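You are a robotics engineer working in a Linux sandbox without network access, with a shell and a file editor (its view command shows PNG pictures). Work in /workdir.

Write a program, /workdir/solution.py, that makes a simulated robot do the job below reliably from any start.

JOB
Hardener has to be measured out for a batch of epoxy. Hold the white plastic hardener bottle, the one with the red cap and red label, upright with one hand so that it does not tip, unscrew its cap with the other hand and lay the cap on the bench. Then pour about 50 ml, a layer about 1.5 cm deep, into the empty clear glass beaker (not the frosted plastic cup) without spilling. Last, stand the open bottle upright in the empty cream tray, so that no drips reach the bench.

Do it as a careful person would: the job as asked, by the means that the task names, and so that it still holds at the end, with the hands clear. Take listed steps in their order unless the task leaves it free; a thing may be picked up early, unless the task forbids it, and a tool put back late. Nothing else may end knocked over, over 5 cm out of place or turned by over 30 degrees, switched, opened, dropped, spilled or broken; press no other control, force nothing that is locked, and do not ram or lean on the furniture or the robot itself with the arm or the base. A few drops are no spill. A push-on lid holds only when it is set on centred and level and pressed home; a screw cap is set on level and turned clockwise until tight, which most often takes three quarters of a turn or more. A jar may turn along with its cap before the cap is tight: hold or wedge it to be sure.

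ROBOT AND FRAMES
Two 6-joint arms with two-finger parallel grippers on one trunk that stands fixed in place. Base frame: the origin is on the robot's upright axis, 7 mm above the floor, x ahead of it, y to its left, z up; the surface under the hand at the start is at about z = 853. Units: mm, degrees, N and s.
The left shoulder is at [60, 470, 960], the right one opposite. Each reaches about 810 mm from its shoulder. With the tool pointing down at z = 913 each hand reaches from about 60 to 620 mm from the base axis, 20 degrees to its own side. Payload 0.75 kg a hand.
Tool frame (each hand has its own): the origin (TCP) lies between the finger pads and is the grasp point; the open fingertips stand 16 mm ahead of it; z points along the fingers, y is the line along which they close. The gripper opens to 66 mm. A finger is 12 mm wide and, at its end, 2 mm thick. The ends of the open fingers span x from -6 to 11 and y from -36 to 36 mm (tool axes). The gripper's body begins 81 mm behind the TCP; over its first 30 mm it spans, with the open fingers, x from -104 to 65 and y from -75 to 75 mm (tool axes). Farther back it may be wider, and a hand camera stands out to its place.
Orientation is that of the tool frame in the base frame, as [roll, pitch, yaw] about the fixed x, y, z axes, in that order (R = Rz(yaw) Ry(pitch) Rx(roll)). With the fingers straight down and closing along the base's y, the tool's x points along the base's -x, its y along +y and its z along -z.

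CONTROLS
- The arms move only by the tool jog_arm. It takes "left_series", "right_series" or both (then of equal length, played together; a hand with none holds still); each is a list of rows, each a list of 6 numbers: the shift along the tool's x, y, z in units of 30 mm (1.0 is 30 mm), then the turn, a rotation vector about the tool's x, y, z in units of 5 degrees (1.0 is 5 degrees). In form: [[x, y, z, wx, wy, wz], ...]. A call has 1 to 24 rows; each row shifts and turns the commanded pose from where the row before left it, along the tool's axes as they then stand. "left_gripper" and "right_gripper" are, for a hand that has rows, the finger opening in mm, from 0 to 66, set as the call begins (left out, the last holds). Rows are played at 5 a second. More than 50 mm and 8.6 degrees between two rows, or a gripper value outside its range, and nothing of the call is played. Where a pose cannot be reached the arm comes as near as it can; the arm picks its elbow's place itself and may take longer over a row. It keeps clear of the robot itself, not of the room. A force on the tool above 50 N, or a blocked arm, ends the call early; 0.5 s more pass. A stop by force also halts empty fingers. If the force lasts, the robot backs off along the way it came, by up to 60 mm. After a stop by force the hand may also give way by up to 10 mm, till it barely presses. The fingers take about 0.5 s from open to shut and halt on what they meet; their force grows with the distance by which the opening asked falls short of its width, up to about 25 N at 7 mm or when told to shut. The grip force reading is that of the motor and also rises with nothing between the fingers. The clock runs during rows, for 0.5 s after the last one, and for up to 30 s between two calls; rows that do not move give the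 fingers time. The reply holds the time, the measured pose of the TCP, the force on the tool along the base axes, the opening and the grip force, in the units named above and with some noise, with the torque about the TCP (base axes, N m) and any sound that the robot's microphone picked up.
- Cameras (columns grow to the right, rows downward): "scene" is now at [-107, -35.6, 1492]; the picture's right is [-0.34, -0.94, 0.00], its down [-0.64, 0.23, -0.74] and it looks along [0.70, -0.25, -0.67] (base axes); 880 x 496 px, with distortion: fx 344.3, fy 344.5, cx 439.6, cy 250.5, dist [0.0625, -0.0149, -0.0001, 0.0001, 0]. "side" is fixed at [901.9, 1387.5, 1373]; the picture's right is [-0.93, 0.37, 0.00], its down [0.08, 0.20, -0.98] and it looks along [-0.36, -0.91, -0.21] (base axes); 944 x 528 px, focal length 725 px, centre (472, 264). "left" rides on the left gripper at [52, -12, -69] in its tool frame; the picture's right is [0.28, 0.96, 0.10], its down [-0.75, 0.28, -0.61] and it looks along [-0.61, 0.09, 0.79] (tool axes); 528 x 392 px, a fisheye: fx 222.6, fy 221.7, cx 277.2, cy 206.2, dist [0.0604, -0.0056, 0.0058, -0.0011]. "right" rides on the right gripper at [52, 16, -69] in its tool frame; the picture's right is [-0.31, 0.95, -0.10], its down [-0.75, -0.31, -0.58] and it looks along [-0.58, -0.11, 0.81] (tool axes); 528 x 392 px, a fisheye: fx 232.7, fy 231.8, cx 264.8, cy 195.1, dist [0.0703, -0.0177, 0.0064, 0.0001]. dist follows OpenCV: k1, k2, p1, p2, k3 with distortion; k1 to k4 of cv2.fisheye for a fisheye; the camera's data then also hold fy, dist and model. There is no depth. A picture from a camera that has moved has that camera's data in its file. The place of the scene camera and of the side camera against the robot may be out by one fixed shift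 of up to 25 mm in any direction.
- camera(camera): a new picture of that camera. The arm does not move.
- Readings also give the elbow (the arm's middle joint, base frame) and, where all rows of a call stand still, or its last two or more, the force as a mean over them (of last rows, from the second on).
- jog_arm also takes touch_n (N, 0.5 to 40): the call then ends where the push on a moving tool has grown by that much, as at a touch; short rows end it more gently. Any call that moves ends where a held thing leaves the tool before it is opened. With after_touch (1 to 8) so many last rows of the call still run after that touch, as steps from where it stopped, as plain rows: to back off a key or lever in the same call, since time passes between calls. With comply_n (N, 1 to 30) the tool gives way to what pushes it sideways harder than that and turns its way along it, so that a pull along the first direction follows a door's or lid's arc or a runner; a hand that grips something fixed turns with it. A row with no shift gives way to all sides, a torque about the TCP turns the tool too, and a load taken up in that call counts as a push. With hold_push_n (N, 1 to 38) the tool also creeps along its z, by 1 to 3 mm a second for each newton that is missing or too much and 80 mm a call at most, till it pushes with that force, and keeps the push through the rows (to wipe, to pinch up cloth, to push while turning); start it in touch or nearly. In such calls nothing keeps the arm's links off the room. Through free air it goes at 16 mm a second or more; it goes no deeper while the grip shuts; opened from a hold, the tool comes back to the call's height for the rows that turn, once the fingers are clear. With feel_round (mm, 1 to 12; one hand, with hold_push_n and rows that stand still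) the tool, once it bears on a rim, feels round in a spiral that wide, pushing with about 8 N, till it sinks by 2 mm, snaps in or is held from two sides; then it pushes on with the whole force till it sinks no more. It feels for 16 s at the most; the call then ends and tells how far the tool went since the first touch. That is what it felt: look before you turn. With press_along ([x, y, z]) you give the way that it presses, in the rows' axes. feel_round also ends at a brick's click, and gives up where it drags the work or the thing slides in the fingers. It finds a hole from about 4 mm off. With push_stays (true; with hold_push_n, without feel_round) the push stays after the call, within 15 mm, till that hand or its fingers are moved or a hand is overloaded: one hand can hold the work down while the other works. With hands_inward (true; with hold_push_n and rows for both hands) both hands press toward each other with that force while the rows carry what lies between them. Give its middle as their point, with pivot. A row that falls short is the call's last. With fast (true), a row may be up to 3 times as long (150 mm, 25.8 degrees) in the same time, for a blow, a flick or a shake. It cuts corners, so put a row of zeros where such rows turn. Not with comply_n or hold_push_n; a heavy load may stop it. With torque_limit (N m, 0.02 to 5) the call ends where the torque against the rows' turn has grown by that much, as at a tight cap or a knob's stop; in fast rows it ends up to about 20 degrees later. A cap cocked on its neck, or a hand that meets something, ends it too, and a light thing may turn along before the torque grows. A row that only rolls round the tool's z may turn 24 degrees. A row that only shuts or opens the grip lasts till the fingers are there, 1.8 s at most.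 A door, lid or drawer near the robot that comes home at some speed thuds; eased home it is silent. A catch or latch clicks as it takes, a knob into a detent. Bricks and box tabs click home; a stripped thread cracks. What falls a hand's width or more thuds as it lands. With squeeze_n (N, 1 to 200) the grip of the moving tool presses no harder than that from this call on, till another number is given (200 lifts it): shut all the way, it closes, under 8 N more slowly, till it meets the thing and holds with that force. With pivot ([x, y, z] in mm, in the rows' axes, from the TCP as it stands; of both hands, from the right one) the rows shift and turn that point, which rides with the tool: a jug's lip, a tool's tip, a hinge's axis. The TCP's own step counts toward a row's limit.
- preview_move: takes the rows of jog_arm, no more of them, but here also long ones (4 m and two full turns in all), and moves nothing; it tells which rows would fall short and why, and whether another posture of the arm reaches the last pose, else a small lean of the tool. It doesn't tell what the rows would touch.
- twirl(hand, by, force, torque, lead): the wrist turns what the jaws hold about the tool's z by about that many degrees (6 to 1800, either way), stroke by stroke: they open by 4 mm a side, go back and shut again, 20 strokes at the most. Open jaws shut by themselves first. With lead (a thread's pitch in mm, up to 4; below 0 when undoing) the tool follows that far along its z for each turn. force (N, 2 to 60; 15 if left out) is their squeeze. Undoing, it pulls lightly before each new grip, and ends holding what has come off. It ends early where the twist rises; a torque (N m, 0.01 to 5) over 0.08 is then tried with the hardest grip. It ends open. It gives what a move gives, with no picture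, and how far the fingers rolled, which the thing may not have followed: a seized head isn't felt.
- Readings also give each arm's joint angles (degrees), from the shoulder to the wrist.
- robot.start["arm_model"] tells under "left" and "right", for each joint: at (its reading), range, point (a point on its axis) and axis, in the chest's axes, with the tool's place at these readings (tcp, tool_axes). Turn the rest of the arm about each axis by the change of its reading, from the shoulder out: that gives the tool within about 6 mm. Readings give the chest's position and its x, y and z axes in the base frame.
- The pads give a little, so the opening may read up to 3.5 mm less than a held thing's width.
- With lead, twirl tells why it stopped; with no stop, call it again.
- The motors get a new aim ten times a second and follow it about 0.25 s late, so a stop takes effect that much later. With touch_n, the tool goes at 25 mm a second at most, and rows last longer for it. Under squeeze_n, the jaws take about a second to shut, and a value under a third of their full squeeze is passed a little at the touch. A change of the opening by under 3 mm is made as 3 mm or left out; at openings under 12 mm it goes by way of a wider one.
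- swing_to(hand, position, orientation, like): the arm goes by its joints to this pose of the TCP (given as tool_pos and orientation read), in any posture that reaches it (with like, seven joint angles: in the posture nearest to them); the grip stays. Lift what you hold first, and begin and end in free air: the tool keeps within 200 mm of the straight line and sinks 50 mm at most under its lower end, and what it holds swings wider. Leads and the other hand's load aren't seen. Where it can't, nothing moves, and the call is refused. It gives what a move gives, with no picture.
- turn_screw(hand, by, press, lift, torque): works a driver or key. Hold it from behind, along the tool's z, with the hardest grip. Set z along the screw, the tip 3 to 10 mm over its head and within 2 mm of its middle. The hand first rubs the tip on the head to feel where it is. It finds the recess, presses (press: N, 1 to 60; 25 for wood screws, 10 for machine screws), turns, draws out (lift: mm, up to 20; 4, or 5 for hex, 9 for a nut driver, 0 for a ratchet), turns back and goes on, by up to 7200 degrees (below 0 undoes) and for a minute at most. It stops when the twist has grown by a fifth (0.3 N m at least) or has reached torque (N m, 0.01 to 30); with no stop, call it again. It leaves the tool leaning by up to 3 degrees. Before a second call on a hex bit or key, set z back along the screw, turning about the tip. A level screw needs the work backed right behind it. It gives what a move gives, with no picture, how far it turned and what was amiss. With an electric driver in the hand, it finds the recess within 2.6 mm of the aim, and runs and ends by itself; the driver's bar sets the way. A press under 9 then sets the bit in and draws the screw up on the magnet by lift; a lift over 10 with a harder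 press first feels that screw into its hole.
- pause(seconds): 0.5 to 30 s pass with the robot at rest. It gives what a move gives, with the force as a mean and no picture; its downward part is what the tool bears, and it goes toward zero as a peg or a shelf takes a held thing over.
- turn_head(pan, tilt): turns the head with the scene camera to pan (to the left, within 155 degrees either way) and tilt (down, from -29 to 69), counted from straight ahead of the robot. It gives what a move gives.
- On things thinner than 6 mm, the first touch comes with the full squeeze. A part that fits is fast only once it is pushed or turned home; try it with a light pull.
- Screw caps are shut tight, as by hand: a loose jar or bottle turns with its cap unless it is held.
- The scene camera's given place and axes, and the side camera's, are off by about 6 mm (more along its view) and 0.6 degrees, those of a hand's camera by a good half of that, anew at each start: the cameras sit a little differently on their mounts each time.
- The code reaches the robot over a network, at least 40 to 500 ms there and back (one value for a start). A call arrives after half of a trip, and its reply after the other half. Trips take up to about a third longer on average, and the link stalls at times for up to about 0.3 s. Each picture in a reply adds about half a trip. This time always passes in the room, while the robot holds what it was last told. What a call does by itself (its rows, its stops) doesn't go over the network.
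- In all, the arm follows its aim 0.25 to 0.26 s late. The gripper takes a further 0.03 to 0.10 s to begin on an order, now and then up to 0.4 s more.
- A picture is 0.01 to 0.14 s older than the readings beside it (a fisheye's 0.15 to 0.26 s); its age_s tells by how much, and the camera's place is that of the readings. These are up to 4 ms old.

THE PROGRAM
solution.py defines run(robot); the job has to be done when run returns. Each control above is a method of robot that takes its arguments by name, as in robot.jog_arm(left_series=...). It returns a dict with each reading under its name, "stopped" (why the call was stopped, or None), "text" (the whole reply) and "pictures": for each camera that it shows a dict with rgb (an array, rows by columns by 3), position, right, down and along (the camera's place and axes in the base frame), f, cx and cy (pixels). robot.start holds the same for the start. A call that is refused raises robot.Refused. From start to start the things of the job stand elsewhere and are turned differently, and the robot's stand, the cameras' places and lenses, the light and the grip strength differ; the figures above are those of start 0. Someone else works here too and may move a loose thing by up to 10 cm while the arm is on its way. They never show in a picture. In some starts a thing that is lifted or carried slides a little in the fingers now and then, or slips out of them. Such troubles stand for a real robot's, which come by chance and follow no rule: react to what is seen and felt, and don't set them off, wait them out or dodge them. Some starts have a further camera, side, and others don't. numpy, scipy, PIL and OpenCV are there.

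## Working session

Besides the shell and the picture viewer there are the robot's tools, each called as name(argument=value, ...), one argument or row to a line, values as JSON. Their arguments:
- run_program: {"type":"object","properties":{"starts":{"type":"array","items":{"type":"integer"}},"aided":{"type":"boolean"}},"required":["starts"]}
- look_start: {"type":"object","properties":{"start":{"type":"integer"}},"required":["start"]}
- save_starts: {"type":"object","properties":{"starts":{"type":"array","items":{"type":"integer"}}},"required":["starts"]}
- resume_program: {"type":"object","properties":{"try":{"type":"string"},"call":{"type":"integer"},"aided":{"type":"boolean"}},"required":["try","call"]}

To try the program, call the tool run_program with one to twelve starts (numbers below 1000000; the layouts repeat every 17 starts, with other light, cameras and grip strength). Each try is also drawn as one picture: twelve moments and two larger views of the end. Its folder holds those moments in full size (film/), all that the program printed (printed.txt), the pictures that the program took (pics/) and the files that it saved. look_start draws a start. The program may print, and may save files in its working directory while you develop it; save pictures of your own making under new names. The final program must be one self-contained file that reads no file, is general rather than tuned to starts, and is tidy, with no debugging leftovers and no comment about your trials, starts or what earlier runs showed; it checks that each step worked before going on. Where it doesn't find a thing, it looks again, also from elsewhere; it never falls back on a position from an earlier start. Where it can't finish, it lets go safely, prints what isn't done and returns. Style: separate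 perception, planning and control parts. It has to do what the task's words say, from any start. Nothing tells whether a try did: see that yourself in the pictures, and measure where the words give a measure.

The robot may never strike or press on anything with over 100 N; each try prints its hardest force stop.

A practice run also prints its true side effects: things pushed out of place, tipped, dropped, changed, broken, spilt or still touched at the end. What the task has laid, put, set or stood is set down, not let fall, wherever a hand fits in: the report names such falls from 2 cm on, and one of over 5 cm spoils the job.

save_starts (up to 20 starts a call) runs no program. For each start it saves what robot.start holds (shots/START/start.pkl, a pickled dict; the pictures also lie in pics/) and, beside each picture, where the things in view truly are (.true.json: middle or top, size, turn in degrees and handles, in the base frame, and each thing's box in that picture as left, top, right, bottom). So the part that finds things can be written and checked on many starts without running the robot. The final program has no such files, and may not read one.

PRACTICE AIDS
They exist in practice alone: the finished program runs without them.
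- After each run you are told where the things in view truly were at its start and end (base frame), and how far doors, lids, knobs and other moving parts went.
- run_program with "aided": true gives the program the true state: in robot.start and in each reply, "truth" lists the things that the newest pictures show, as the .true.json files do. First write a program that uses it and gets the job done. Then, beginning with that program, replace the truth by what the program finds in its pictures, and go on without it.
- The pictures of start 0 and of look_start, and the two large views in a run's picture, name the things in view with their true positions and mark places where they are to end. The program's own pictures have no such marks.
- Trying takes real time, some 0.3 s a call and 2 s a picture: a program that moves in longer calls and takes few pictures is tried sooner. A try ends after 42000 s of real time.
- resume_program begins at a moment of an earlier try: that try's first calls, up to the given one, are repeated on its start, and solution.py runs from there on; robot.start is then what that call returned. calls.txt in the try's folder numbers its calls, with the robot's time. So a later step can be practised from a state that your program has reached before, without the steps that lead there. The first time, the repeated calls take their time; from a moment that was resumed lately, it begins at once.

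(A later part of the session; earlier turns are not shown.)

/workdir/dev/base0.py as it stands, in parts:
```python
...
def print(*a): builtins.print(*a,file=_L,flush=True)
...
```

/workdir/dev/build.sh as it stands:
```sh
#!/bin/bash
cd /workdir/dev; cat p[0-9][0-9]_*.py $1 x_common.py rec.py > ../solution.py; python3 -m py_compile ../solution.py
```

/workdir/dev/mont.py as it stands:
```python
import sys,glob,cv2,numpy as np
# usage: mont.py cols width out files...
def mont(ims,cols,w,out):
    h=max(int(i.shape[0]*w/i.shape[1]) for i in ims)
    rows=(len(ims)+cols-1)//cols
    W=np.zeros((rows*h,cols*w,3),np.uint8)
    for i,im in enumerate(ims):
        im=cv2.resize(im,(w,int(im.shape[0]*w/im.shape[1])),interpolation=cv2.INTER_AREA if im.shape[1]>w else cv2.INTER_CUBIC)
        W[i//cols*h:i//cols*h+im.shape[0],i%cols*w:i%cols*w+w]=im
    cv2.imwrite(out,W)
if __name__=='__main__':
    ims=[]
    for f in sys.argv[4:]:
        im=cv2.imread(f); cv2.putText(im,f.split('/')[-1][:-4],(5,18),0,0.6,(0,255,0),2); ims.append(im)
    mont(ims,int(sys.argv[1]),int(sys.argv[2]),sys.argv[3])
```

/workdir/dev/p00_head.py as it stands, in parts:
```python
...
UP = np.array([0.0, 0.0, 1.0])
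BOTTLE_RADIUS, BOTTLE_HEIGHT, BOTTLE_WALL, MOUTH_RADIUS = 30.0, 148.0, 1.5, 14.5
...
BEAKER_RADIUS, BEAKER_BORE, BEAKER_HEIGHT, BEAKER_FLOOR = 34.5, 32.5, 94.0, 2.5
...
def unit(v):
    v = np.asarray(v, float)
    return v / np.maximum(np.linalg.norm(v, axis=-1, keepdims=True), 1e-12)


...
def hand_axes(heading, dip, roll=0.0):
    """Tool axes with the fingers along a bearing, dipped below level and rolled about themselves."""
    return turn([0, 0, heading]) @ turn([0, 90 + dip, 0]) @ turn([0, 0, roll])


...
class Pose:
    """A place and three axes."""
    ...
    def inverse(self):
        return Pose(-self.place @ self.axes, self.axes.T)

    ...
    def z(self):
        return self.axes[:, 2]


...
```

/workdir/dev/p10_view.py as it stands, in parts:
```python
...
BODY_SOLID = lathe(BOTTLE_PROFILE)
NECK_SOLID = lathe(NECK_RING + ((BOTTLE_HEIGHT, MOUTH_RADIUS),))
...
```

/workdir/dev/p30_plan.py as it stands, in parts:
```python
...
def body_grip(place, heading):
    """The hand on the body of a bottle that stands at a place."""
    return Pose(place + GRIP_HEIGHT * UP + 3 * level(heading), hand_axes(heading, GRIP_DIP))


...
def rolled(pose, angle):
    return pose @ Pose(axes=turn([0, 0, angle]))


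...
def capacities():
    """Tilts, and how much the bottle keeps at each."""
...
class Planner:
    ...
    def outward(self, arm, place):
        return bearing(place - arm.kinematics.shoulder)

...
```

```bash
cd /workdir/dev; cat p60_job.py
```

```text
# ======================================================================================
# The job
# ======================================================================================

HEAD_VIEWS = ((0, 48), (22, 52), (-22, 52), (0, 62))  # (pan, tilt)
WANTED_DEPTH = 15.0
TILT_BACK = 6.0  # ends the flow
THREAD_PITCH = 3.0


class Job:
    """The steps of the job. After a setback the hands back off, look again and go on from what is done."""

    def __init__(self, robot):
        self.rig, self.bench = Rig(robot), Bench()
        self.left, self.right = Arm(self.rig, "left"), Arm(self.rig, "right")
        self.planner = Planner(self.bench, self.left, self.right)
        self.held = None      # the bottle's pose in the left hand
        self.carried = None   # the cap or the closed bottle in the right hand, as balls in its tool frame
        self.eye = None       # the head camera's place
        self.depth = 0.0      # of the hardener in the beaker
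        self.opened = self.in_tray = False

    @property
    def poured(self):
        return self.depth > WANTED_DEPTH - 1.6

    # ---- Looking

    def look(self):
        view = self.bench.relate(View(self.rig.picture("scene")), np.vstack([self.left.balls(), self.right.balls()]))
        self.eye = view.pose.place
        return view

    def loads(self):
        """Balls around what the hands have lifted."""
        lifted = self.held and not self.bench.bottle.pose
        return np.vstack([(self.left.pose @ self.held).carry(BOTTLE_BALLS) if lifted else NO_BALLS,
                          NO_BALLS if self.carried is None else self.right.pose.carry(self.carried)])

    def chart(self, view):
        self.bench.chart(view, view.cover_balls(np.vstack([self.left.balls(), self.right.balls(), self.loads()]), 35))

    def survey(self):
        """Find the things, and learn where the hands are in relation to them."""
        for arm in (self.left, self.right):
            calibrated = arm.calibrate_camera(self.rig.picture(arm.hand))
            arm.swing(PARKED[arm.hand])
            if not calibrated:
                arm.calibrate_camera(self.rig.picture(arm.hand))
        for pan, tilt in HEAD_VIEWS:
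            self.rig.do("turn_head", pan=pan, tilt=tilt)
            view = self.look()
            if self.bench.discover(view):
                self.chart(view)
                for arm in (self.left, self.right):
                    arm.register(self.bench.things, 60)
                return
        raise Trouble("the bottle, the beaker and the tray are not all to be seen")

    def review(self, needed=None):
        """Look at everything again, from elsewhere too if the needed thing does not show. Tells if anything moved."""
        changed = False
        for pan, tilt in HEAD_VIEWS[1:] + HEAD_VIEWS[:1]:
            view = self.look()
            view.hidden |= view.cover_balls(self.loads(), 10)
            moves = {thing.name: self.bench.track(view, thing) for thing in self.bench.things}
            changed |= any(moved and moved > 10 for moved in moves.values())
            self.chart(view)
            if not needed or moves[needed.name] is not None:
                return changed
            self.rig.do("turn_head", pan=pan, tilt=tilt)
        raise Trouble(f"the {needed.name} is not to be seen")

    def expect_no_change(self, needed=None):
        if self.review(needed):
            raise Trouble("something on the bench has been moved")

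    def home_in(self, arm, limit):
        if not arm.register([self.bench.bottle], limit):
            raise Trouble(f"the {arm.hand} hand does not see the bottle where it stood")

    # ---- Opening

    def reach_cap(self, grip):
        arm, hover = self.right, backed_off(grip, CAP_LIFT)
        arm.swing(hover.shifted(45 * UP - 50 * level(self.planner.outward(arm, grip.place))))
        self.expect_no_change()
        arm.register(self.bench.things, 35)
        for pose, limit in ((hover, 20), (backed_off(grip, 20), 8), (grip, 8)):
            arm.settle(pose)
            self.home_in(arm, limit)
        if np.linalg.norm(arm.pose.place - grip.place) > 1.5:
            arm.settle(grip)

    def pinch_cap(self):
        self.right.grip(0)
        if not self.right.holds(2 * CAP_RADIUS):
            raise Trouble("the right hand has missed the cap")

    def move_bottle(self, place):
        """Take the closed bottle by its cap to where both hands reach it."""
        arm, bottle = self.right, self.bench.bottle
        grip, goal = self.planner.fetching(place)
        self.reach_cap(grip)
        arm.grip(0, 6)
        self.pinch_cap()
        held = arm.pose.inverse() @ bottle.pose
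        goal = standing(held, place, goal.axes)
        corners = cheapest([self.planner.route(arm, goal, held, BOTTLE_BALLS)], "to carry the bottle")
        try:
            arm.move(corners[1], pace=8)
            dbg('lifted', *truth())
            arm.move(*corners[2:-1], pace=15)
            arm.set_down(goal)
        finally:
            bottle.pose = Pose([*(arm.pose @ held).place[:2], self.bench.height])
        dbg('set', *truth())
        self.withdraw_right()
        self.review(bottle)
        dbg('moved', *truth())

    def hold_bottle(self):
        arm, bottle = self.left, self.bench.bottle
        place = self.planner.workplace()
        if np.linalg.norm(place - bottle.pose.place) > 1:
            dbg('relocate', bottle.pose.place, place)
            self.move_bottle(place)
        grip = self.planner.hold()
        above, *stops, _ = (drawn_back(grip, *step) for step in APPROACH)
        arm.swing(Pose(drawn_back(above, 60, 10).place, hand_axes(bearing(grip.z), 50)))
        arm.register(self.bench.things, 35)
        arm.swing(above)
        self.expect_no_change()
        for pose, limit in zip(stops, (22, 10, 8)):
            arm.settle(pose, tolerance=limit / 6)
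            self.home_in(arm, limit)
        arm.settle(stops[-1])
        arm.move(grip, pace=8)
        self.home_in(arm, 8)
        dbg('pre', *truth())
        arm.grip(0, 6)
        arm.grip(0)
        if not arm.holds(2 * BOTTLE_RADIUS):
            raise Trouble("the left hand has missed the bottle")
        self.held = arm.inspect(bottle.shape, arm.pose.inverse() @ bottle.pose)
        dbg('held', arm.width, *truth())

    def unscrew(self):
        arm = self.right
        self.reach_cap(self.planner.unscrewing())
        for stroke in range(6):
            if stroke:
                arm.grip(2 * CAP_RADIUS + 12)
                arm.roll(STROKE, 22.5)
            self.pinch_cap()
            arm.roll(-STROKE, 15, rise=THREAD_PITCH * STROKE / 360 if stroke < 4 else 0)
            dbg('stroke', arm.width, *truth())
        seat, holder = arm.pose, self.left.pose
        arm.move(seat.shifted(14 * UP), pace=3)
        dbg('test lift', arm.pose.place - seat.place, self.left.pose.place - holder.place, arm.width, *truth())
        if not arm.holds(2 * CAP_RADIUS):
            raise Trouble("the cap has stayed on the bottle")
        if (arm.pose.place - seat.place - self.left.pose.place + holder.place)[2] < 9:
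            arm.move(seat, pace=5)
            raise Trouble("the cap is not loose yet")
        arm.move(seat.shifted((CAP_LIFT - 3) * UP), pace=8)
        self.lay_cap(seat.inverse() @ Pose(seat.outward(10 * UP) - 8 * UP))

    def lay_cap(self, held):
        arm, bench = self.right, self.bench
        corners = self.planner.cap_route(held)
        arm.move(*corners[1:-1])
        arm.set_down(corners[-1])
        bench.cap.pose = Pose([*(arm.pose @ held).place[:2], bench.height])
        bench.bottle.shape, bench.bottle.support = partial(bottle_outline, capped=False), 0.36
        self.opened = True
        dbg('cap down', *truth())
        self.withdraw_right()

    # ---- Pouring

    def carry(self, corners):
        """Take the bottle along a way in the left hand, and see how it lies in the fingers then."""
        self.bench.bottle.pose = None
        self.left.move(corners[1], pace=8)
        self.left.move(*corners[2:], pace=14)
        self.held = self.left.inspect(self.bench.bottle.shape, self.held)
        dbg('carried', (self.left.pose @ self.held).outward(74 * UP), self.left.pose.place - corners[-1].place, self.left.joints, *truth())

    def aim_mouth(self, axes, tilt):
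        """Put the hand where the lip will be over the middle of the beaker, as the head camera shows the two."""
        arm, bench = self.left, self.bench
        for _ in range(3):
            self.expect_no_change()
            self.held = arm.inspect(bench.bottle.shape, self.held)
            arm.observe(self.look(), bench.bottle.shape, self.held, 25)
            goal = rolled(pouring_station(self.held, bench.beaker.pose.place, axes), tilt)
            dbg('aim', arm.pose.place - goal.place, 'rel', (arm.pose @ self.held).outward(74 * UP) - bench.beaker.pose.place, *truth())
            if np.linalg.norm(arm.pose.place - goal.place) < 5:
                return
            arm.settle(goal, pace=5, tolerance=3)

    def expect_beaker(self):
        view = self.look()
        view.hidden |= view.cover_balls(self.loads(), 5)
        moved = self.bench.track(view, self.bench.beaker)
        if moved is None or moved > 8:
            raise Trouble("the beaker is not where it stood")

    def dose(self, gauge, tilt):
        """Tilt the bottle by sips, each when the last has run out, until the layer is deep enough. Tells the tilt."""
        history, sipped = [], -np.inf
        while tilt < LAST_TILT and len(history) < 150:
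            now, self.depth = self.rig.readings["time_s"], gauge.read(self.right.look())
            then, earlier = next(((t, d) for t, d in reversed(history) if t < now - 1.0), (now - 1.0, self.depth))
            history.append((now, self.depth))
            rise, missing = max(0.0, self.depth - earlier) / (now - then), WANTED_DEPTH - self.depth
            dbg('   dose', now, round(tilt, 1), round(self.left.joints[5], 2), round(self.depth, 2), round(rise, 2))
            if missing - 0.7 * rise < 0.8:
                break
            if self.depth and (now - sipped < 1.5 or missing < 7 * rise):
                self.rig.do("pause", seconds=0.5)
                continue
            if not self.depth:
                self.expect_beaker()
            step = min(tilt_step(tilt, np.clip(missing, 4, 8) if self.depth else 15), 4)
            self.left.roll(step, 2)
            tilt, sipped = tilt + step, self.rig.readings["time_s"]
        return tilt

    def pour(self):
        arm, bench = self.left, self.bench
        self.review()
        corners, watch = self.planner.pouring(self.held, self.eye)
        self.carry(corners)
        self.right.swing(watch.shifted(WATCH_RISE * UP))
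        self.expect_no_change(bench.beaker)
        self.right.register(bench.things, 20)
        self.right.settle(watch, pace=20, tolerance=3)
        axes = corners[-1].axes
        arm.roll(DRY_TILT, 4)
        arm.observe(self.look(), bench.bottle.shape, self.held, 30)
        arm.settle(rolled(pouring_station(self.held, bench.beaker.pose.place + DRY_RISE * UP, axes), DRY_TILT), tolerance=3)
        gauge, tilt = Gauge(self.right.look(), bench.beaker.pose.place, self.depth), AIM_TILT
        dbg('GAUGE', mark_gauge(self))
        arm.roll(AIM_TILT - DRY_TILT, 2)
        self.aim_mouth(axes, tilt)
        for _ in range(3):
            try:
                tilt = self.dose(gauge, tilt) - TILT_BACK
            finally:
                arm.roll(-TILT_BACK, 6)
            self.rig.do("pause", seconds=2)
            self.depth = gauge.read(self.right.look())
            dbg('POURED', self.depth, tilt)
            if self.poured:
                break
        arm.roll(AIM_TILT - tilt, 3)
        self.withdraw_right()
        self.right_bottle()

    def right_bottle(self):
        """Lift the tilted bottle clear of the beaker and turn it upright."""
        arm = self.left
        arm.move(arm.pose.shifted(STATION_RISE * UP), pace=12)
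        axis, up = self.held.z, UP @ arm.pose.axes
        arm.roll((bearing(up) - bearing(axis) + 180) % 360 - 180, 5)

    # ---- Putting away

    def stand_in_tray(self):
        arm, bench = self.left, self.bench
        self.review()
        corners = self.planner.tray_route(self.held)
        place = (corners[-1] @ self.held).place - TRAY_HOVER * UP
        self.carry(corners)
        self.expect_no_change(bench.tray)
        arm.observe(self.look(), bench.bottle.shape, self.held, 25)
        arm.set_down(standing(self.held, place, corners[-1].axes))
        dbg('in tray', bench.tray.pose.inward(place), *truth())
        self.release_bottle(TRAY_FLOOR)
        self.review(bench.bottle)
        self.in_tray = bool(np.all(abs(bench.tray.pose.inward(bench.bottle.pose.place)[:2]) < TRAY_HALF - BOTTLE_RADIUS + 3))
        dbg('end', bench.tray.pose.inward(bench.bottle.pose.place), *truth())

    def release_bottle(self, floor=0.0):
        self.bench.bottle.pose = Pose([*(self.left.pose @ self.held).place[:2], self.bench.height + floor])
        self.held = None
        self.withdraw_left()

    def withdraw_left(self):
        arm = self.left
        if np.linalg.norm(arm.pose.place - PARKED["left"].place) > 80:
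            arm.grip(OPEN)
            if arm.pose.place[2] < self.bench.height + 200:
                arm.move(*(drawn_back(arm.pose, *step) for step in RETREAT), pace=10)
            arm.swing(PARKED["left"])

    def withdraw_right(self):
        arm = self.right
        if np.linalg.norm(arm.pose.place - PARKED["right"].place) > 80:
            arm.grip(OPEN)
            clear = backed_off(arm.pose, 25)
            clear = clear.shifted(max(0.0, self.bench.height + 185 - clear.place[2]) * UP)
            if arm.pose.place[2] < self.bench.height + 200:
                arm.move(clear, clear.shifted(45 * UP - 50 * level(self.planner.outward(arm, clear.place))), pace=14)
            arm.swing(PARKED["right"])

    def back_off(self):
        self.withdraw_right()
        if not self.held:
            self.withdraw_left()
        elif angle_between((self.left.pose @ self.held).z, UP) > 20:
            self.right_bottle()
        self.review()

    def work(self):
        if not self.bench.tray.pose:
            self.survey()
            dbg('#', checkpoint(self), *truth())
        if not self.held:
            self.hold_bottle()
            dbg('#', checkpoint(self))
        if not self.opened:
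            self.unscrew()
            dbg('#', checkpoint(self))
        if not self.poured:
            self.pour()
            dbg('#', checkpoint(self))
        self.stand_in_tray()


def run(robot):
    job = Job(robot)
    dbg('#', restore(job))
    for attempt in range(4):
        try:
            if attempt:
                job.back_off()
            job.work()
            break
        except (Trouble, robot.Refused) as trouble:
            dbg('SETBACK', len(REC.log), trouble, *truth())
            print("Setback:", trouble)
    print(f"Depth {job.depth:.1f} mm, in tray: {job.in_tray}")
```

```bash
cd /workdir/dev; cat x_common.py rec.py; cat dv.py; cat t4.py; cat ed.py; cat lg; cat mv.py; cat sag2.py
```

```text
def truth():
    T=REC.truth
    if not T: return []
    out=['| T']
    b=T.get('hardener bottle'); c=T.get('hardener bottle cap'); k=T.get('lab beaker'); y=T.get('finished tray')
    if b: out+=['b',b['centre'],'yaw',b['yaw'],'tilt',b['tilt'],'foot',b['foot_top_z'][0]]
    if c: out+=['cap',c['centre'],c['yaw'],c['tilt']]
    if b and k and b['tilt']>20: out+=['rel',np.array(b['centre'])-[*k['centre'][:2],k['foot_top_z'][0]]+2*level(k['yaw'])]
    if b and y:
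        p=Pose([*y['centre'][:2],y['foot_top_z'][0]],turn([0,0,y['yaw']])).inward(b['centre'])-[0,0,74]
        if abs(p).max()<80: out+=['intray',p]
    return out
def _enc(v):
    if isinstance(v,Pose): return ('POSE',v.place,v.axes)
    return v
def _dec(v):
    return Pose(v[1],v[2]) if isinstance(v,tuple) and len(v)==3 and isinstance(v[0],str) and v[0]=='POSE' else v
def _objs(job): b=job.bench; return [job,job.left,job.right,b,b.bottle,b.beaker,b.tray,b.cap]
def checkpoint(job):
    import zlib,base64
    st=[{k:_enc(v) for k,v in o.__dict__.items() if not k.startswith('_') and k not in('cells','solid','core') and (v is None or isinstance(v,(Pose,np.ndarray,float,int,bool,np.bool_)))} for o in _objs(job)]
    n=len(REC.log)-1+globals().get('BASE',0)
    open(f'state{n}.py','w').write(f'\nBASE={n}\nSTATE='+repr(base64.b64encode(zlib.compress(pickle.dumps(st))))+'\n')
    return f'STATE {n} t={job.rig.readings["time_s"]}'
def restore(job):
    import zlib,base64
    if 'STATE' in globals():
        for o,s in zip(_objs(job),pickle.loads(zlib.decompress(base64.b64decode(STATE)))):
            for k,v in s.items(): setattr(o,k,_dec(v))
        if job.opened: job.bench.bottle.shape=partial(bottle_outline,capped=False)
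def mark_gauge(job):
    R=job.right; c=R.pose@R.mount@R.reading.inverse(); n=len(REC.log)-1
    pickle.dump(dict(corr=(c.place,c.axes),beaker=job.bench.beaker.pose.place,first=n,depth=job.depth),open(f'gauge{n}.pkl','wb')); return n


# ---- development recorder ----
import builtins, pickle, traceback
_L = open('dev.txt', 'w')
def dbg(*a): builtins.print(*a, file=_L, flush=True)
np.set_printoptions(precision=1, suppress=True, linewidth=200)
class Rec:
    def __init__(s, r): s._r = r; s.start = r.start; s.Refused = r.Refused; s.log = [('start', {}, s.pack(r.start))]; s.truth = {}; s.note(r.start)
    def pack(s, r):
        r = dict(r); r['pictures'] = {c: dict(p, rgb=cv2.imencode('.png', p['rgb'])[1]) for c, p in r.get('pictures', {}).items()}; return r
    def note(s, r): s.truth.update({t['name']: t for t in r.get('truth') or []})
    def __getattr__(s, name):
        def f(**k):
            r = getattr(s._r, name)(**k); s.log.append((name, k, s.pack(r))); s.note(r)
            if r.get('stopped'): dbg('  STOP', len(s.log) - 1, name, r['stopped'])
            for key in r:
                if 'sound' in key or 'heard' in key: dbg('  SOUND', len(s.log) - 1, r[key])
            return r
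        return f
_run = run
def run(robot):
    global REC
    REC = Rec(robot)
    try: _run(REC)
    except BaseException: dbg(traceback.format_exc()); raise
    finally: pickle.dump(REC.log, open('log.pkl', 'wb'))
import sys,glob,pickle,json,os,time
sys.path.insert(0,'/workdir/dev')
for _f in sorted(glob.glob('/workdir/dev/p[0-9][0-9]_*.py')): exec(compile(open(_f).read(),_f,'exec'))
from mont import mont
np.set_printoptions(precision=1,suppress=True,linewidth=200)
def tool(r,h): return Pose(r[h+'_tool_pos'],Rotation.from_euler('xyz',r[h+'_orientation'],degrees=True).as_matrix())
def truth_of(r): return {t['name']:t for t in r['truth']}
def tpose(t): return Pose([*t['centre'][:2],t['foot_top_z'][0]],turn([0,0,t['yaw']]))
def overlay(view,items,S=2,crop=None,text=None):
    im=cv2.resize(view.rgb.astype(np.uint8)[...,::-1],None,fx=S,fy=S,interpolation=cv2.INTER_CUBIC); allp=[]
    for shape,pose in items:
        P,N,K=place_outline(view,shape,pose); px=(view.project(P)+0.5)*S-0.5; allp.append(px)
        for p,n,k in zip(px,N,K):
            cv2.circle(im,tuple(np.round(p*16).astype(int)),16,[(0,255,0),(255,0,0),(255,0,255),(0,255,255)][k],-1,cv2.LINE_AA,4)
    if crop is not None and len(np.vstack(allp)):
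        a=np.vstack(allp); c=(a.min(0)+a.max(0))/2; h=int((a.max(0)-a.min(0)).max()/2+crop*S)
        im=cv2.getRectSubPix(im,(2*h,2*h),(float(c[0]),float(c[1])))
    if text: cv2.putText(im,text,(5,int(im.shape[0]/16)),0,im.shape[0]/600,(0,255,0),max(1,im.shape[0]//350))
    return im
def load(run):
    log=pickle.load(open(glob.glob(f'/workdir/runs/{run}/log.pkl')[-1],'rb'))
    for n,a,r in log:
        for p in r.get('pictures',{}).values(): p['rgb']=cv2.imdecode(p['rgb'],1)
    return log
def all_truth(log):
    T={}
    for n,a,r in log: T.update({t['name']:t for t in r.get('truth') or []})
    return T
dbg=print
def restore(arms,state):
    for a,s in zip(arms,state):
        for k,v in s.items(): setattr(a,k,Pose(*v) if isinstance(getattr(a,k),Pose) else np.array(v))
def job_at(run,state=None,log=None):
    """A Job with the checkpointed state, no robot."""
    import zlib,base64
    log=log or load(run)
    class Rb: start=log[0][2]
    J=Job(Rb); d=glob.glob(f'/workdir/runs/{run}')[-1]
    ns=sorted(int(f.split('state')[-1][:-3]) for f in glob.glob(d+'/state*.py'))
    n=ns[state] if state is not None and state<5 else state or ns[-1]
    g={}; exec(open(f'{d}/state{n}.py').read(),g)
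    b=J.bench
    for o,s in zip([J,J.left,J.right,b,b.bottle,b.beaker,b.tray,b.cap],pickle.loads(zlib.decompress(base64.b64decode(g['STATE'])))):
        for k,v in s.items(): setattr(o,k,Pose(v[1],v[2]) if isinstance(v,tuple) and len(v)==3 and isinstance(v[0],str) else v)
    if J.opened: b.bottle.shape=partial(bottle_outline,capped=False)
    return J,log
def readings_at(log,i):
    return next(r for n,a,r in log[i::-1] if 'left_tool_pos' in r)
def gauge_seq(run,which=-1):
    d=glob.glob(f'/workdir/runs/{run}')[-1]; log=pickle.load(open(d+'/log.pkl','rb'))
    D=sorted((pickle.load(open(f,'rb')) for f in glob.glob(d+'/gauge*.pkl')),key=lambda D:D['first'])[which]
    idx=[]
    for i in range(D['first'],len(log)):
        n,a,r=log[i]
        if 'right_series' in a or a.get('hand')=='right': break
        if n=='camera' and a['camera']=='right': idx.append(i)
    V=[View(dict(log[i][2]['pictures']['right'],rgb=cv2.imdecode(log[i][2]['pictures']['right']['rgb'],1)),Pose(*D['corr'])) for i in idx]
    return V,D,[(i,readings_at(log,i)['time_s'],-readings_at(log,i)['left_joint angles'][6]) for i in idx]
def unroll(v,foot,k=6,top=30):
    facing=bearing(v.pose.place-foot); X=np.arange(-42,42,1/k); H=np.arange(top,-8,-1/k)
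    P=foot+X[:,None]*level(facing+90)+np.sqrt(np.clip(32.5**2-X**2,0,None))[:,None]*level(facing)+H[:,None,None]*UP
    im=cv2.remap(v.rgb,v.project(P).astype(np.float32),None,cv2.INTER_CUBIC); im=np.clip((im/np.median(im)-1)*190+125,0,255).astype(np.uint8)[...,::-1].copy()
    for h in range(-5,top):
        y=int((top-h)*k); cv2.line(im,(42*k,y),(42*k+(12 if h%5==0 else 4),y),(0,255,0) if h else (0,0,255))
    return im
from dv import *
import dv
msgs=[]
dv.dbg=lambda *a: msgs.append(a)
S=[int(a) for a in sys.argv[1:]] or range(19,36)
def setq(rig,arm,pose):
    q=arm.joints_for(pose); p=arm.kinematics.pose(q); h=arm.hand
    rig.readings=dict(rig.readings); rig.readings[h+'_tool_pos']=p.place; rig.readings[h+'_orientation']=Rotation.from_matrix(p.axes).as_euler('xyz',degrees=True); rig.readings[h+'_joint angles']=np.insert(q*arm.kinematics.signs,2,0)
for s in S:
    log=load(f'00[89]_start{s}'); T=all_truth(log); t0=time.time(); msgs.clear()
    class Rb:
        start=log[0][2]
        def camera(camera): return log[4+['scene','left','right'].index(camera)][2]
    J=Job(Rb); L,R,B,P=J.left,J.right,J.bench,J.planner
    for a in (L,R): a.calibrate_camera(Rb.start['pictures'][a.hand])
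    J.rig.readings=log[3][2]; v=J.look(); B.discover(v); J.chart(v)
    for a in (L,R): a.register(B.things,60)
    reg=[(m[2],m[4].round().tolist(),m[-1]) for m in msgs if m[0]=='  learn']; msgs.clear()
    try:
        out=''
        w=P.workplace(); out+=f'move {(w-B.bottle.pose.place)[:2]}'
        if w is not B.bottle.pose.place:
            g=P.fetching(w); out+=f' dip {90-angle_between(g[0].z,-UP):.0f}'; setq(J.rig,R,g[0]); c=cheapest([P.route(R,g[1],g[0].inverse()@B.bottle.pose,BOTTLE_BALLS)],'x'); B.bottle.pose=Pose(w); B._room=None
        g=P.hold(); setq(J.rig,L,g); held=g.inverse()@B.bottle.pose; out+=f' hold {bearing(g.z)-P.outward(L,w):.0f}'
        u=P.unscrewing(); u=rolled(u,-90); hc=u.inverse()@Pose(w+136*UP); setq(J.rig,R,u.shifted(33*UP))
        c=P.cap_route(hc); B.cap.pose=c[-1]@hc; B._gaps=None; out+=f' cap {(B.cap.pose.place-w)[:2].round()}'
        c,wa=P.pouring(held,J.eye); k=B.beaker.pose.place; out+=f' pour hd {bearing(c[-1].z):.0f} h {c[1].place[2]-c[0].place[2]:.0f} watch {bearing(wa.z):.0f} {90-angle_between(wa.z,-UP):.0f} {np.linalg.norm((wa.place-k)[:2]):.0f}'
        setq(J.rig,L,c[-1]); c=P.tray_route(held); out+=f' tray hd {bearing(c[-1].z):.0f} {B.tray.pose.inward((c[-1]@held).place)[:2].round()}'
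    except Trouble as e: out+=' TROUBLE '+str(e)
    print(s,[(r[0],float(r[2])) for r in reg],out,[float(m[2]) for m in msgs if m[0]=='  plan'],round(time.time()-t0),flush=True)
def sub(f,*pairs):
    s=open(f).read()
    for a,b in zip(pairs[::2],pairs[1::2]):
        assert s.count(a)==1,(f,s.count(a),a)
        s=s.replace(a,b)
    open(f,'w').write(s)
def span(f,first,following,new):
    s=open(f).read(); assert s.count(first)==1,(s.count(first),first)
    i=s.index(first); j=s.index(following,i+len(first)) if following else len(s)
    open(f,'w').write(s[:i]+new+s[j:])
#!/bin/bash
grep -v "track \|search\|  down\|gauge\|^SAG\|  dose\|  settle" /workdir/runs/$1/dev.txt | sed 's/\.0\b//g; s/  */ /g; s/, / /g' | cut -c1-${2:-170}
from dv import *
for d in sorted(glob.glob(f'/workdir/runs/{sys.argv[1]}/log.pkl')):
    log=pickle.load(open(d,'rb')); last={}
    for i,(n,a,r) in enumerate(log):
        for t in [t for t in r.get('truth') or [] if 'centre' in t]:
            if 'bottle' in t['name'] and min(readings_at(log,k)[h+'_gripper_width'] for h in('left','right') for k in (i,max(0,i-1)))<62: last[t['name']]=(i,t); continue
            if t['name'] in last and np.linalg.norm(np.subtract(t['centre'],last[t['name']][1]['centre']))>(3 if 'cap' not in t['name'] else 1e3):
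                j=last[t['name']][0]; print(d.split('/')[-2],t['name'],j,i,n,readings_at(log,i)['time_s'],np.subtract(t['centre'],last[t['name']][1]['centre']),'tilt',t.get('tilt'),'hands',[int(np.linalg.norm(np.subtract(readings_at(log,k)[h+'_tool_pos'],last[t['name']][1]['centre']))) for h in('left','right') for k in (j,i)])
                last[t['name']]=(i,t)
            last[t['name']]=(i,last.get(t['name'],(0,t))[1])
from dv import *
np.set_printoptions(precision=2)
st=pickle.load(open('/workdir/shots/13/start.pkl','rb')); K={h:Kinematics(st,h) for h in ('left','right')}
R=[]
for n,d in enumerate(sorted(glob.glob(f'/workdir/runs/{sys.argv[1]}/dev.txt'))):
  for m,h in enumerate(('left','right')):
    for l in open(d):
        if l.startswith('SAG '+h+' 1'):
            a=np.array([float(x) for x in l.split()[2:]]); e,w,t=K[h].links(a[2:8]); o=level(a[2]); s=K[h].shoulder
            R.append(np.r_[a,(e-s)@o,(w-e)@o,(t.place-w)@o,2*n+m])
A=np.array(R); q,s,sense,travel,w=A[:,2:8],A[:,8:14],A[:,14:20],A[:,20:26],A[:,26]; r=A[:,27:30]/300; load=(w>50)&(w<58)
im=np.full((800,1500,3),255,np.uint8)
for j,g in ((1,(1.6*r[:,0]+r[:,1]+0.4*r[:,2]+0.15*load*r.sum(1))/3.5),(2,(r[:,1]+0.4*r[:,2]+0.15*load*r[:,1:].sum(1))/2),(4,(r[:,2]+.1)/.9)):
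    x0={1:0,2:500,4:1000}[j]
    for y in range(-4,2): cv2.line(im,(x0,200-150*y),(x0+480,200-150*y),(200,200,200) if y else (0,0,0))
    for i in range(len(A)):
        c=((0,0,255) if sense[i,j]>0 else (255,0,0)) if abs(travel[i,j])>1 else ((120,200,255) if sense[i,j]>0 else (255,220,120))
        cv2.circle(im,(int(x0+480*g[i]),int(200-150*s[i,j])),3,c,-1)
    for sg in (-1,1):
        ok=(travel[:,j]*sg>1); X=np.c_[np.ones(len(A)),r,load*r.sum(1)][ok]; c=np.linalg.lstsq(X,s[ok,j],rcond=None)[0]; e=s[ok,j]-X@c
        print(j,sg,ok.sum(),c,s[ok,j].std().round(2),e.std().round(2),np.array([e[A[ok,-1]==k].mean() for k in np.unique(A[ok,-1])]))
cv2.imwrite('/tmp/a.png',im)
```

```bash
cd /workdir/dev; ./build.sh; time python3 t4.py 2>&1 | tail -60; ls ../runs | tail -40
```

```text
19 [(0.59, 1.7), (0.54, 1.1)] move [-40.  20.] dip 90 hold 10 cap [ -80. -140.] pour hd -38 h 125 watch 38 50 110 tray hd 16 [0. 0.] [4.6, 0.0, 0.6, 0.2, 5.3, 1.6, 4.9, 10.0, 4.6, 2.4] 13
20 [(0.4, 1.7), (0.36, 0.8)] move [-60. -80.] dip 60 hold 10 cap [  40. -140.] pour hd -40 h 75 watch 68 50 110 tray hd -60 [30. -0.] [5.2, 2.0, 0.6, 0.1, 1.9, 1.5, 4.7, 11.5, 4.4, 3.8] 12
21 [(0.39, 1.7), (0.52, 2.7)] move [0. 0.] hold 10 cap [  20. -140.] pour hd -65 h 75 watch 55 50 110 tray hd -9 [0. 0.] [0.2, 0.2, 5.1, 1.6, 5.5, 12.3, 4.4, 3.5] 12
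22 [(0.57, 1.0), (0.45, 2.6)] move [-60.   0.] dip 80 hold 10 cap [ -60. -140.] pour hd -43 h 75 watch 51 50 110 tray hd -18 [30. -0.] [4.8, 0.7, 0.6, 0.2, 4.8, 1.6, 4.6, 13.0, 4.6, 5.1] 13
23 [(0.62, 1.2), (0.49, 1.9)] move [-100.  -20.] dip 70 hold 10 cap [  40. -140.] pour hd -38 h 75 watch 53 50 110 tray hd -66 [0. 0.] [5.3, 1.8, 0.7, 0.2, 4.7, 1.5, 4.7, 12.5, 4.4, 5.5] 13
24 [(0.64, 1.6), (0.39, 1.0)] move [0. 0.] hold 0 cap [ -80. -120.] pour hd -82 h 30 watch 63 50 110 tray hd -0 [0. 0.] [2.1, 0.1, 2.3, 2.1, 5.6, 10.1, 4.4, 2.2] 13
25 [(0.35, 2.0), (0.46, 2.0)] move [0. 0.] hold -10 cap [   0. -140.] pour hd -76 h 30 watch 61 50 110 tray hd -54 [0. 0.] [0.1, 0.1, 2.6, 1.4, 4.6, 9.6, 4.4, 5.8] 13
26 [(0.48, 1.3), (0.48, 1.5)] move [ -40. -100.] dip 70 hold 10 cap [  60. -120.] pour hd -80 h 75 watch 40 50 110 tray hd 1 [0. 0.] [5.2, 1.3, 0.6, 0.1, 3.6, 1.3, 4.7, 10.0, 4.6, 2.4] 14
27 [(0.45, 1.4), (0.49, 1.1)] move [-120.  120.] dip 90 hold 10 cap [   0. -180.] pour hd -31 h 125 watch 29 50 110 tray hd -1 [0. 0.] [5.9, 0.3, 0.6, 0.2, 3.4, 1.8, 4.8, 10.4, 4.6, 2.2] 16
28 [(0.36, 1.5), (0.46, 1.7)] move [0. 0.] hold -10 cap [  40. -140.] pour hd -39 h 30 watch 44 40 110 tray hd -69 [0. 0.] [0.4, 0.3, 2.9, 1.5, 4.6, 8.6, 5.3, 4.8] 15
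29 [(0.5, 1.3), (0.46, 1.2)] move [-80. -80.] dip 70 hold 10 cap [  60. -120.] pour hd -31 h 125 watch 38 50 110 tray hd -0 [0. 0.] [5.2, 1.4, 0.6, 0.1, 2.6, 1.3, 4.7, 9.8, 4.6, 2.6] 15
30 [(0.44, 1.6), (0.54, 2.1)] move [0. 0.] hold 10 cap [   0. -160.] pour hd -86 h 30 watch 60 50 110 tray hd -90 [0. 0.] [0.3, 0.3, 2.4, 1.6, 4.9, 9.3, 4.4, 2.1] 14
31 [(0.33, 2.4), (0.53, 1.0)] move [0. 0.] hold -10 cap [   0. -160.] pour hd -61 h 125 watch 52 50 110 tray hd -34 [30. -0.] [0.3, 0.1, 3.5, 1.6, 4.7, 12.6, 4.4, 3.7] 13
32 [(0.66, 1.2), (0.42, 1.9)] move [-60. -20.] dip 70 hold 10 cap [  40. -140.] pour hd -37 h 30 watch 64 50 110 tray hd 17 [15.  0.] [4.8, 1.3, 0.6, 0.1, 2.4, 1.5, 4.6, 8.8, 4.4, 4.0] 13
33 [(0.47, 1.3), (0.44, 1.6)] move [0. 0.] hold 10 cap [  40. -140.] pour hd -85 h 30 watch 69 50 110 tray hd 31 [0. 0.] [0.1, 0.1, 2.6, 1.5, 4.6, 10.0, 4.4, 2.7] 12
34 [(0.42, 1.4), (0.44, 3.5)] move [0. 0.] hold 10 cap [ -20. -160.] pour hd -29 h 125 watch 47 50 110 tray hd -80 [-15.  -0.] [0.1, 0.1, 2.6, 1.6, 4.9, 11.2, 4.6, 6.4] 12
35 [(0.61, 1.7), (0.45, 2.7)] move [0. 0.] hold 10 cap [ -80. -140.] pour hd -83 h 30 watch 60 50 110 tray hd -17 [0. 0.] [3.3, 0.4, 3.8, 1.6, 5.7, 10.9, 4.4, 2.6] 13
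003_start4
004_start13
004_start4
004_start8
005_start13
006_start13
007_start13
008_start19
008_start20
008_start21
008_start22
008_start23
008_start24
008_start25
008_start26
008_start27
008_start28
008_start29
008_start30
009_start31
009_start32
009_start33
009_start34
009_start35
010_start38
010_start44
011_start45
011_start46
011_start47
011_start48
011_start49
011_start50
011_start51
011_start52
real	3m49.491s
user	4m38.237s
sys	0m1.487s
```

```bash
cd /workdir/dev; cat v6.py; python3 sag2.py '011*'; cat > /tmp/c.py <<'E'
import sys; sys.path.insert(0,'/workdir/dev')
from dv import *
t,k=capacities()
print([(a,round(float(np.interp(a,t,k)))) for a in (45,50,55,60,65,70,75,80,82,85,88,90,95,100,103)])
F=np.array([[x,s*y,z] for s in(-1,1) for z,y,xs in ((16,30,(-2,9)),(0,36.5,(-6,12.5)),(-19,45,(-13,16)),(-38,53,(-20,20)),(-60,62,(-25,25))) for x in np.linspace(*xs,4)])
held=body_grip(np.zeros(3),0).inverse(); axes=hand_axes(0,10)
for short in (4,10,14):
  for h in (30,36,42):
    bottle = rolled(Pose(axes=axes), 85) @ held
    lip = bottle.outward((BOTTLE_HEIGHT + short) * UP) + MOUTH_RADIUS * unit(bottle.z * bottle.z[2] - UP)
    st=Pose((BEAKER_HEIGHT + h) * UP - lip, axes)
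    def clear(P): return np.hypot(np.clip(np.hypot(P[:,0],P[:,1])-38,0,None),np.clip(P[:,2]-94,0,None)).min()
    print(short,h,[(a,round(clear(rolled(st,a).outward(F))),round(clear((rolled(st,a)@held).outward(np.vstack([BODY_SOLID,NECK_SOLID]))))) for a in (45,60,65,70,80,90,103)], 'lip', [ (rolled(st,a)@held).outward(148*UP).round().tolist() for a in (75,103)])
E
python3 /tmp/c.py
```

```text
from dv import *
ims=[]
for run,w in (('011_start45',-1),('011_start47',0),('011_start47',1),('011_start48',0),('011_start49',0),('011_start50',0),('011_start52',0),('011_start52',1),('011_start52',2)):
    J,log=job_at(run,2); V,D,I=gauge_seq(run,w)
    for k in (0,1):
        if k>=len(I): continue
        i=I[k][0]; J.rig.readings=readings_at(log,i); L=J.left; B=J.bench
        j=next(j for j in range(i,0,-1) if log[j][1].get('camera')=='scene'); same=readings_at(log,j) is J.rig.readings
        if not same and len(I)>1: continue
        sc=B.relate(View(log[j][2]['pictures']['scene']),np.vstack([L.balls(),J.right.balls()])); tl=L.pose_with(L.errors)
        T=all_truth(log[:i+1]); K=tpose(T['lab beaker'])@Pose([-2,0,0]); tb=np.array(T['hardener bottle']['centre'])-K.place; o=[(tl@J.held).outward(74*UP)-D['beaker']-tb]
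        for views in ([sc],[V[k]],[sc,V[k]]) if same else ([V[k]],):
            f=fit_pose(views,B.bottle.shape,tl@J.held,np.diag([7.,7,7,2.5,2.5,2.5]),tl.place,4)
            o+=['|',round(f.support,2),f.pose.outward(74*UP)-D['beaker']-tb,round(angle_between(f.pose.z,UP)-T['hardener bottle']['tilt'],1)]
        print(run[-2:],w,k,*o); ims.append(overlay(V[k],[(B.bottle.shape,f.pose),(beaker_outline,Pose(D['beaker']))],3,10))
mont(ims,5,360,'/tmp/a.png')
1 -1 77 [ 0.83 -1.63 -2.47 -0.22 -0.25] 0.63 0.3 [-0.06 -0.02  0.09  0.06 -0.09 -0.35  0.05  0.03 -0.1  -0.13 -0.15  0.71  0.04 -0.01 -0.18]
1 1 118 [ 1.38 -0.59 -1.34 -0.09 -0.16] 0.38 0.3 [ 0.05 -0.09 -0.14  0.08  0.08 -0.09 -0.19 -0.22 -0.05  0.04 -0.13  0.04  0.48 -0.3  -0.11  0.13]
2 -1 87 [ 0.1  -0.05 -0.96 -0.38 -0.01] 0.3 0.29 [ 0.02 -0.09  0.07 -0.09 -0.1  -0.11  0.17  0.41 -0.04 -0.25  0.01 -0.13 -0.23  0.44  0.14  0.08]
2 1 120 [ 0.01  0.1   0.07 -0.32  0.  ] 0.26 0.24 [-0.14  0.03 -0.08  0.01 -0.05  0.04  0.12  0.04 -0.04  0.02  0.08  0.07 -0.18 -0.04  0.11 -0.08]
4 -1 125 [-0.59  0.16  0.35 -0.3  -0.06] 0.31 0.27 [-0.04  0.08 -0.1  -0.09  0.09  0.05 -0.02 -0.04  0.16 -0.08  0.04  0.02 -0.13  0.04 -0.07  0.23]
4 1 86 [ 0.8   0.1  -0.53 -0.55 -0.07] 0.27 0.23 [ 0.19  0.02  0.11 -0.07  0.02 -0.04 -0.04 -0.01  0.05  0.08 -0.    0.07 -0.1   0.05 -0.19 -0.04]
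[(45, 300), (50, 296), (55, 289), (60, 280), (65, 267), (70, 246), (75, 212), (80, 163), (82, 142), (85, 112), (88, 82), (90, 62), (95, 23), (100, 5), (103, 2)]
4 30 [(45, 7, 28), (60, 7, 20), (65, 5, 18), (70, 6, 16), (80, 13, 14), (90, 20, 13), (103, 30, 10)] lip [[3.0, 8.0, 149.0], [-3.0, 7.0, 118.0]]
4 36 [(45, 11, 34), (60, 11, 26), (65, 10, 24), (70, 9, 22), (80, 13, 19), (90, 20, 17), (103, 30, 16)] lip [[3.0, 8.0, 155.0], [-3.0, 7.0, 124.0]]
4 42 [(45, 15, 40), (60, 16, 32), (65, 16, 29), (70, 14, 27), (80, 15, 24), (90, 21, 22), (103, 31, 22)] lip [[3.0, 8.0, 161.0], [-3.0, 7.0, 130.0]]
10 30 [(45, 10, 28), (60, 8, 21), (65, 8, 19), (70, 11, 18), (80, 18, 16), (90, 26, 17), (103, 36, 9)] lip [[4.0, 13.0, 148.0], [-2.0, 13.0, 117.0]]
10 36 [(45, 14, 34), (60, 13, 26), (65, 12, 25), (70, 12, 23), (80, 18, 21), (90, 26, 21), (103, 36, 15)] lip [[4.0, 13.0, 154.0], [-2.0, 13.0, 123.0]]
10 42 [(45, 19, 40), (60, 19, 32), (65, 17, 30), (70, 16, 29), (80, 19, 26), (90, 26, 25), (103, 36, 21)] lip [[4.0, 13.0, 160.0], [-2.0, 13.0, 129.0]]
14 30 [(45, 12, 28), (60, 10, 22), (65, 11, 21), (70, 14, 20), (80, 21, 19), (90, 29, 20), (103, 40, 9)] lip [[4.0, 17.0, 148.0], [-1.0, 17.0, 117.0]]
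14 36 [(45, 17, 34), (60, 14, 28), (65, 13, 26), (70, 15, 25), (80, 21, 23), (90, 29, 23), (103, 40, 15)] lip [[4.0, 17.0, 154.0], [-1.0, 17.0, 123.0]]
14 42 [(45, 21, 40), (60, 19, 33), (65, 18, 31), (70, 18, 30), (80, 22, 28), (90, 29, 27), (103, 40, 21)] lip [[4.0, 17.0, 160.0], [-1.0, 17.0, 129.0]]
```

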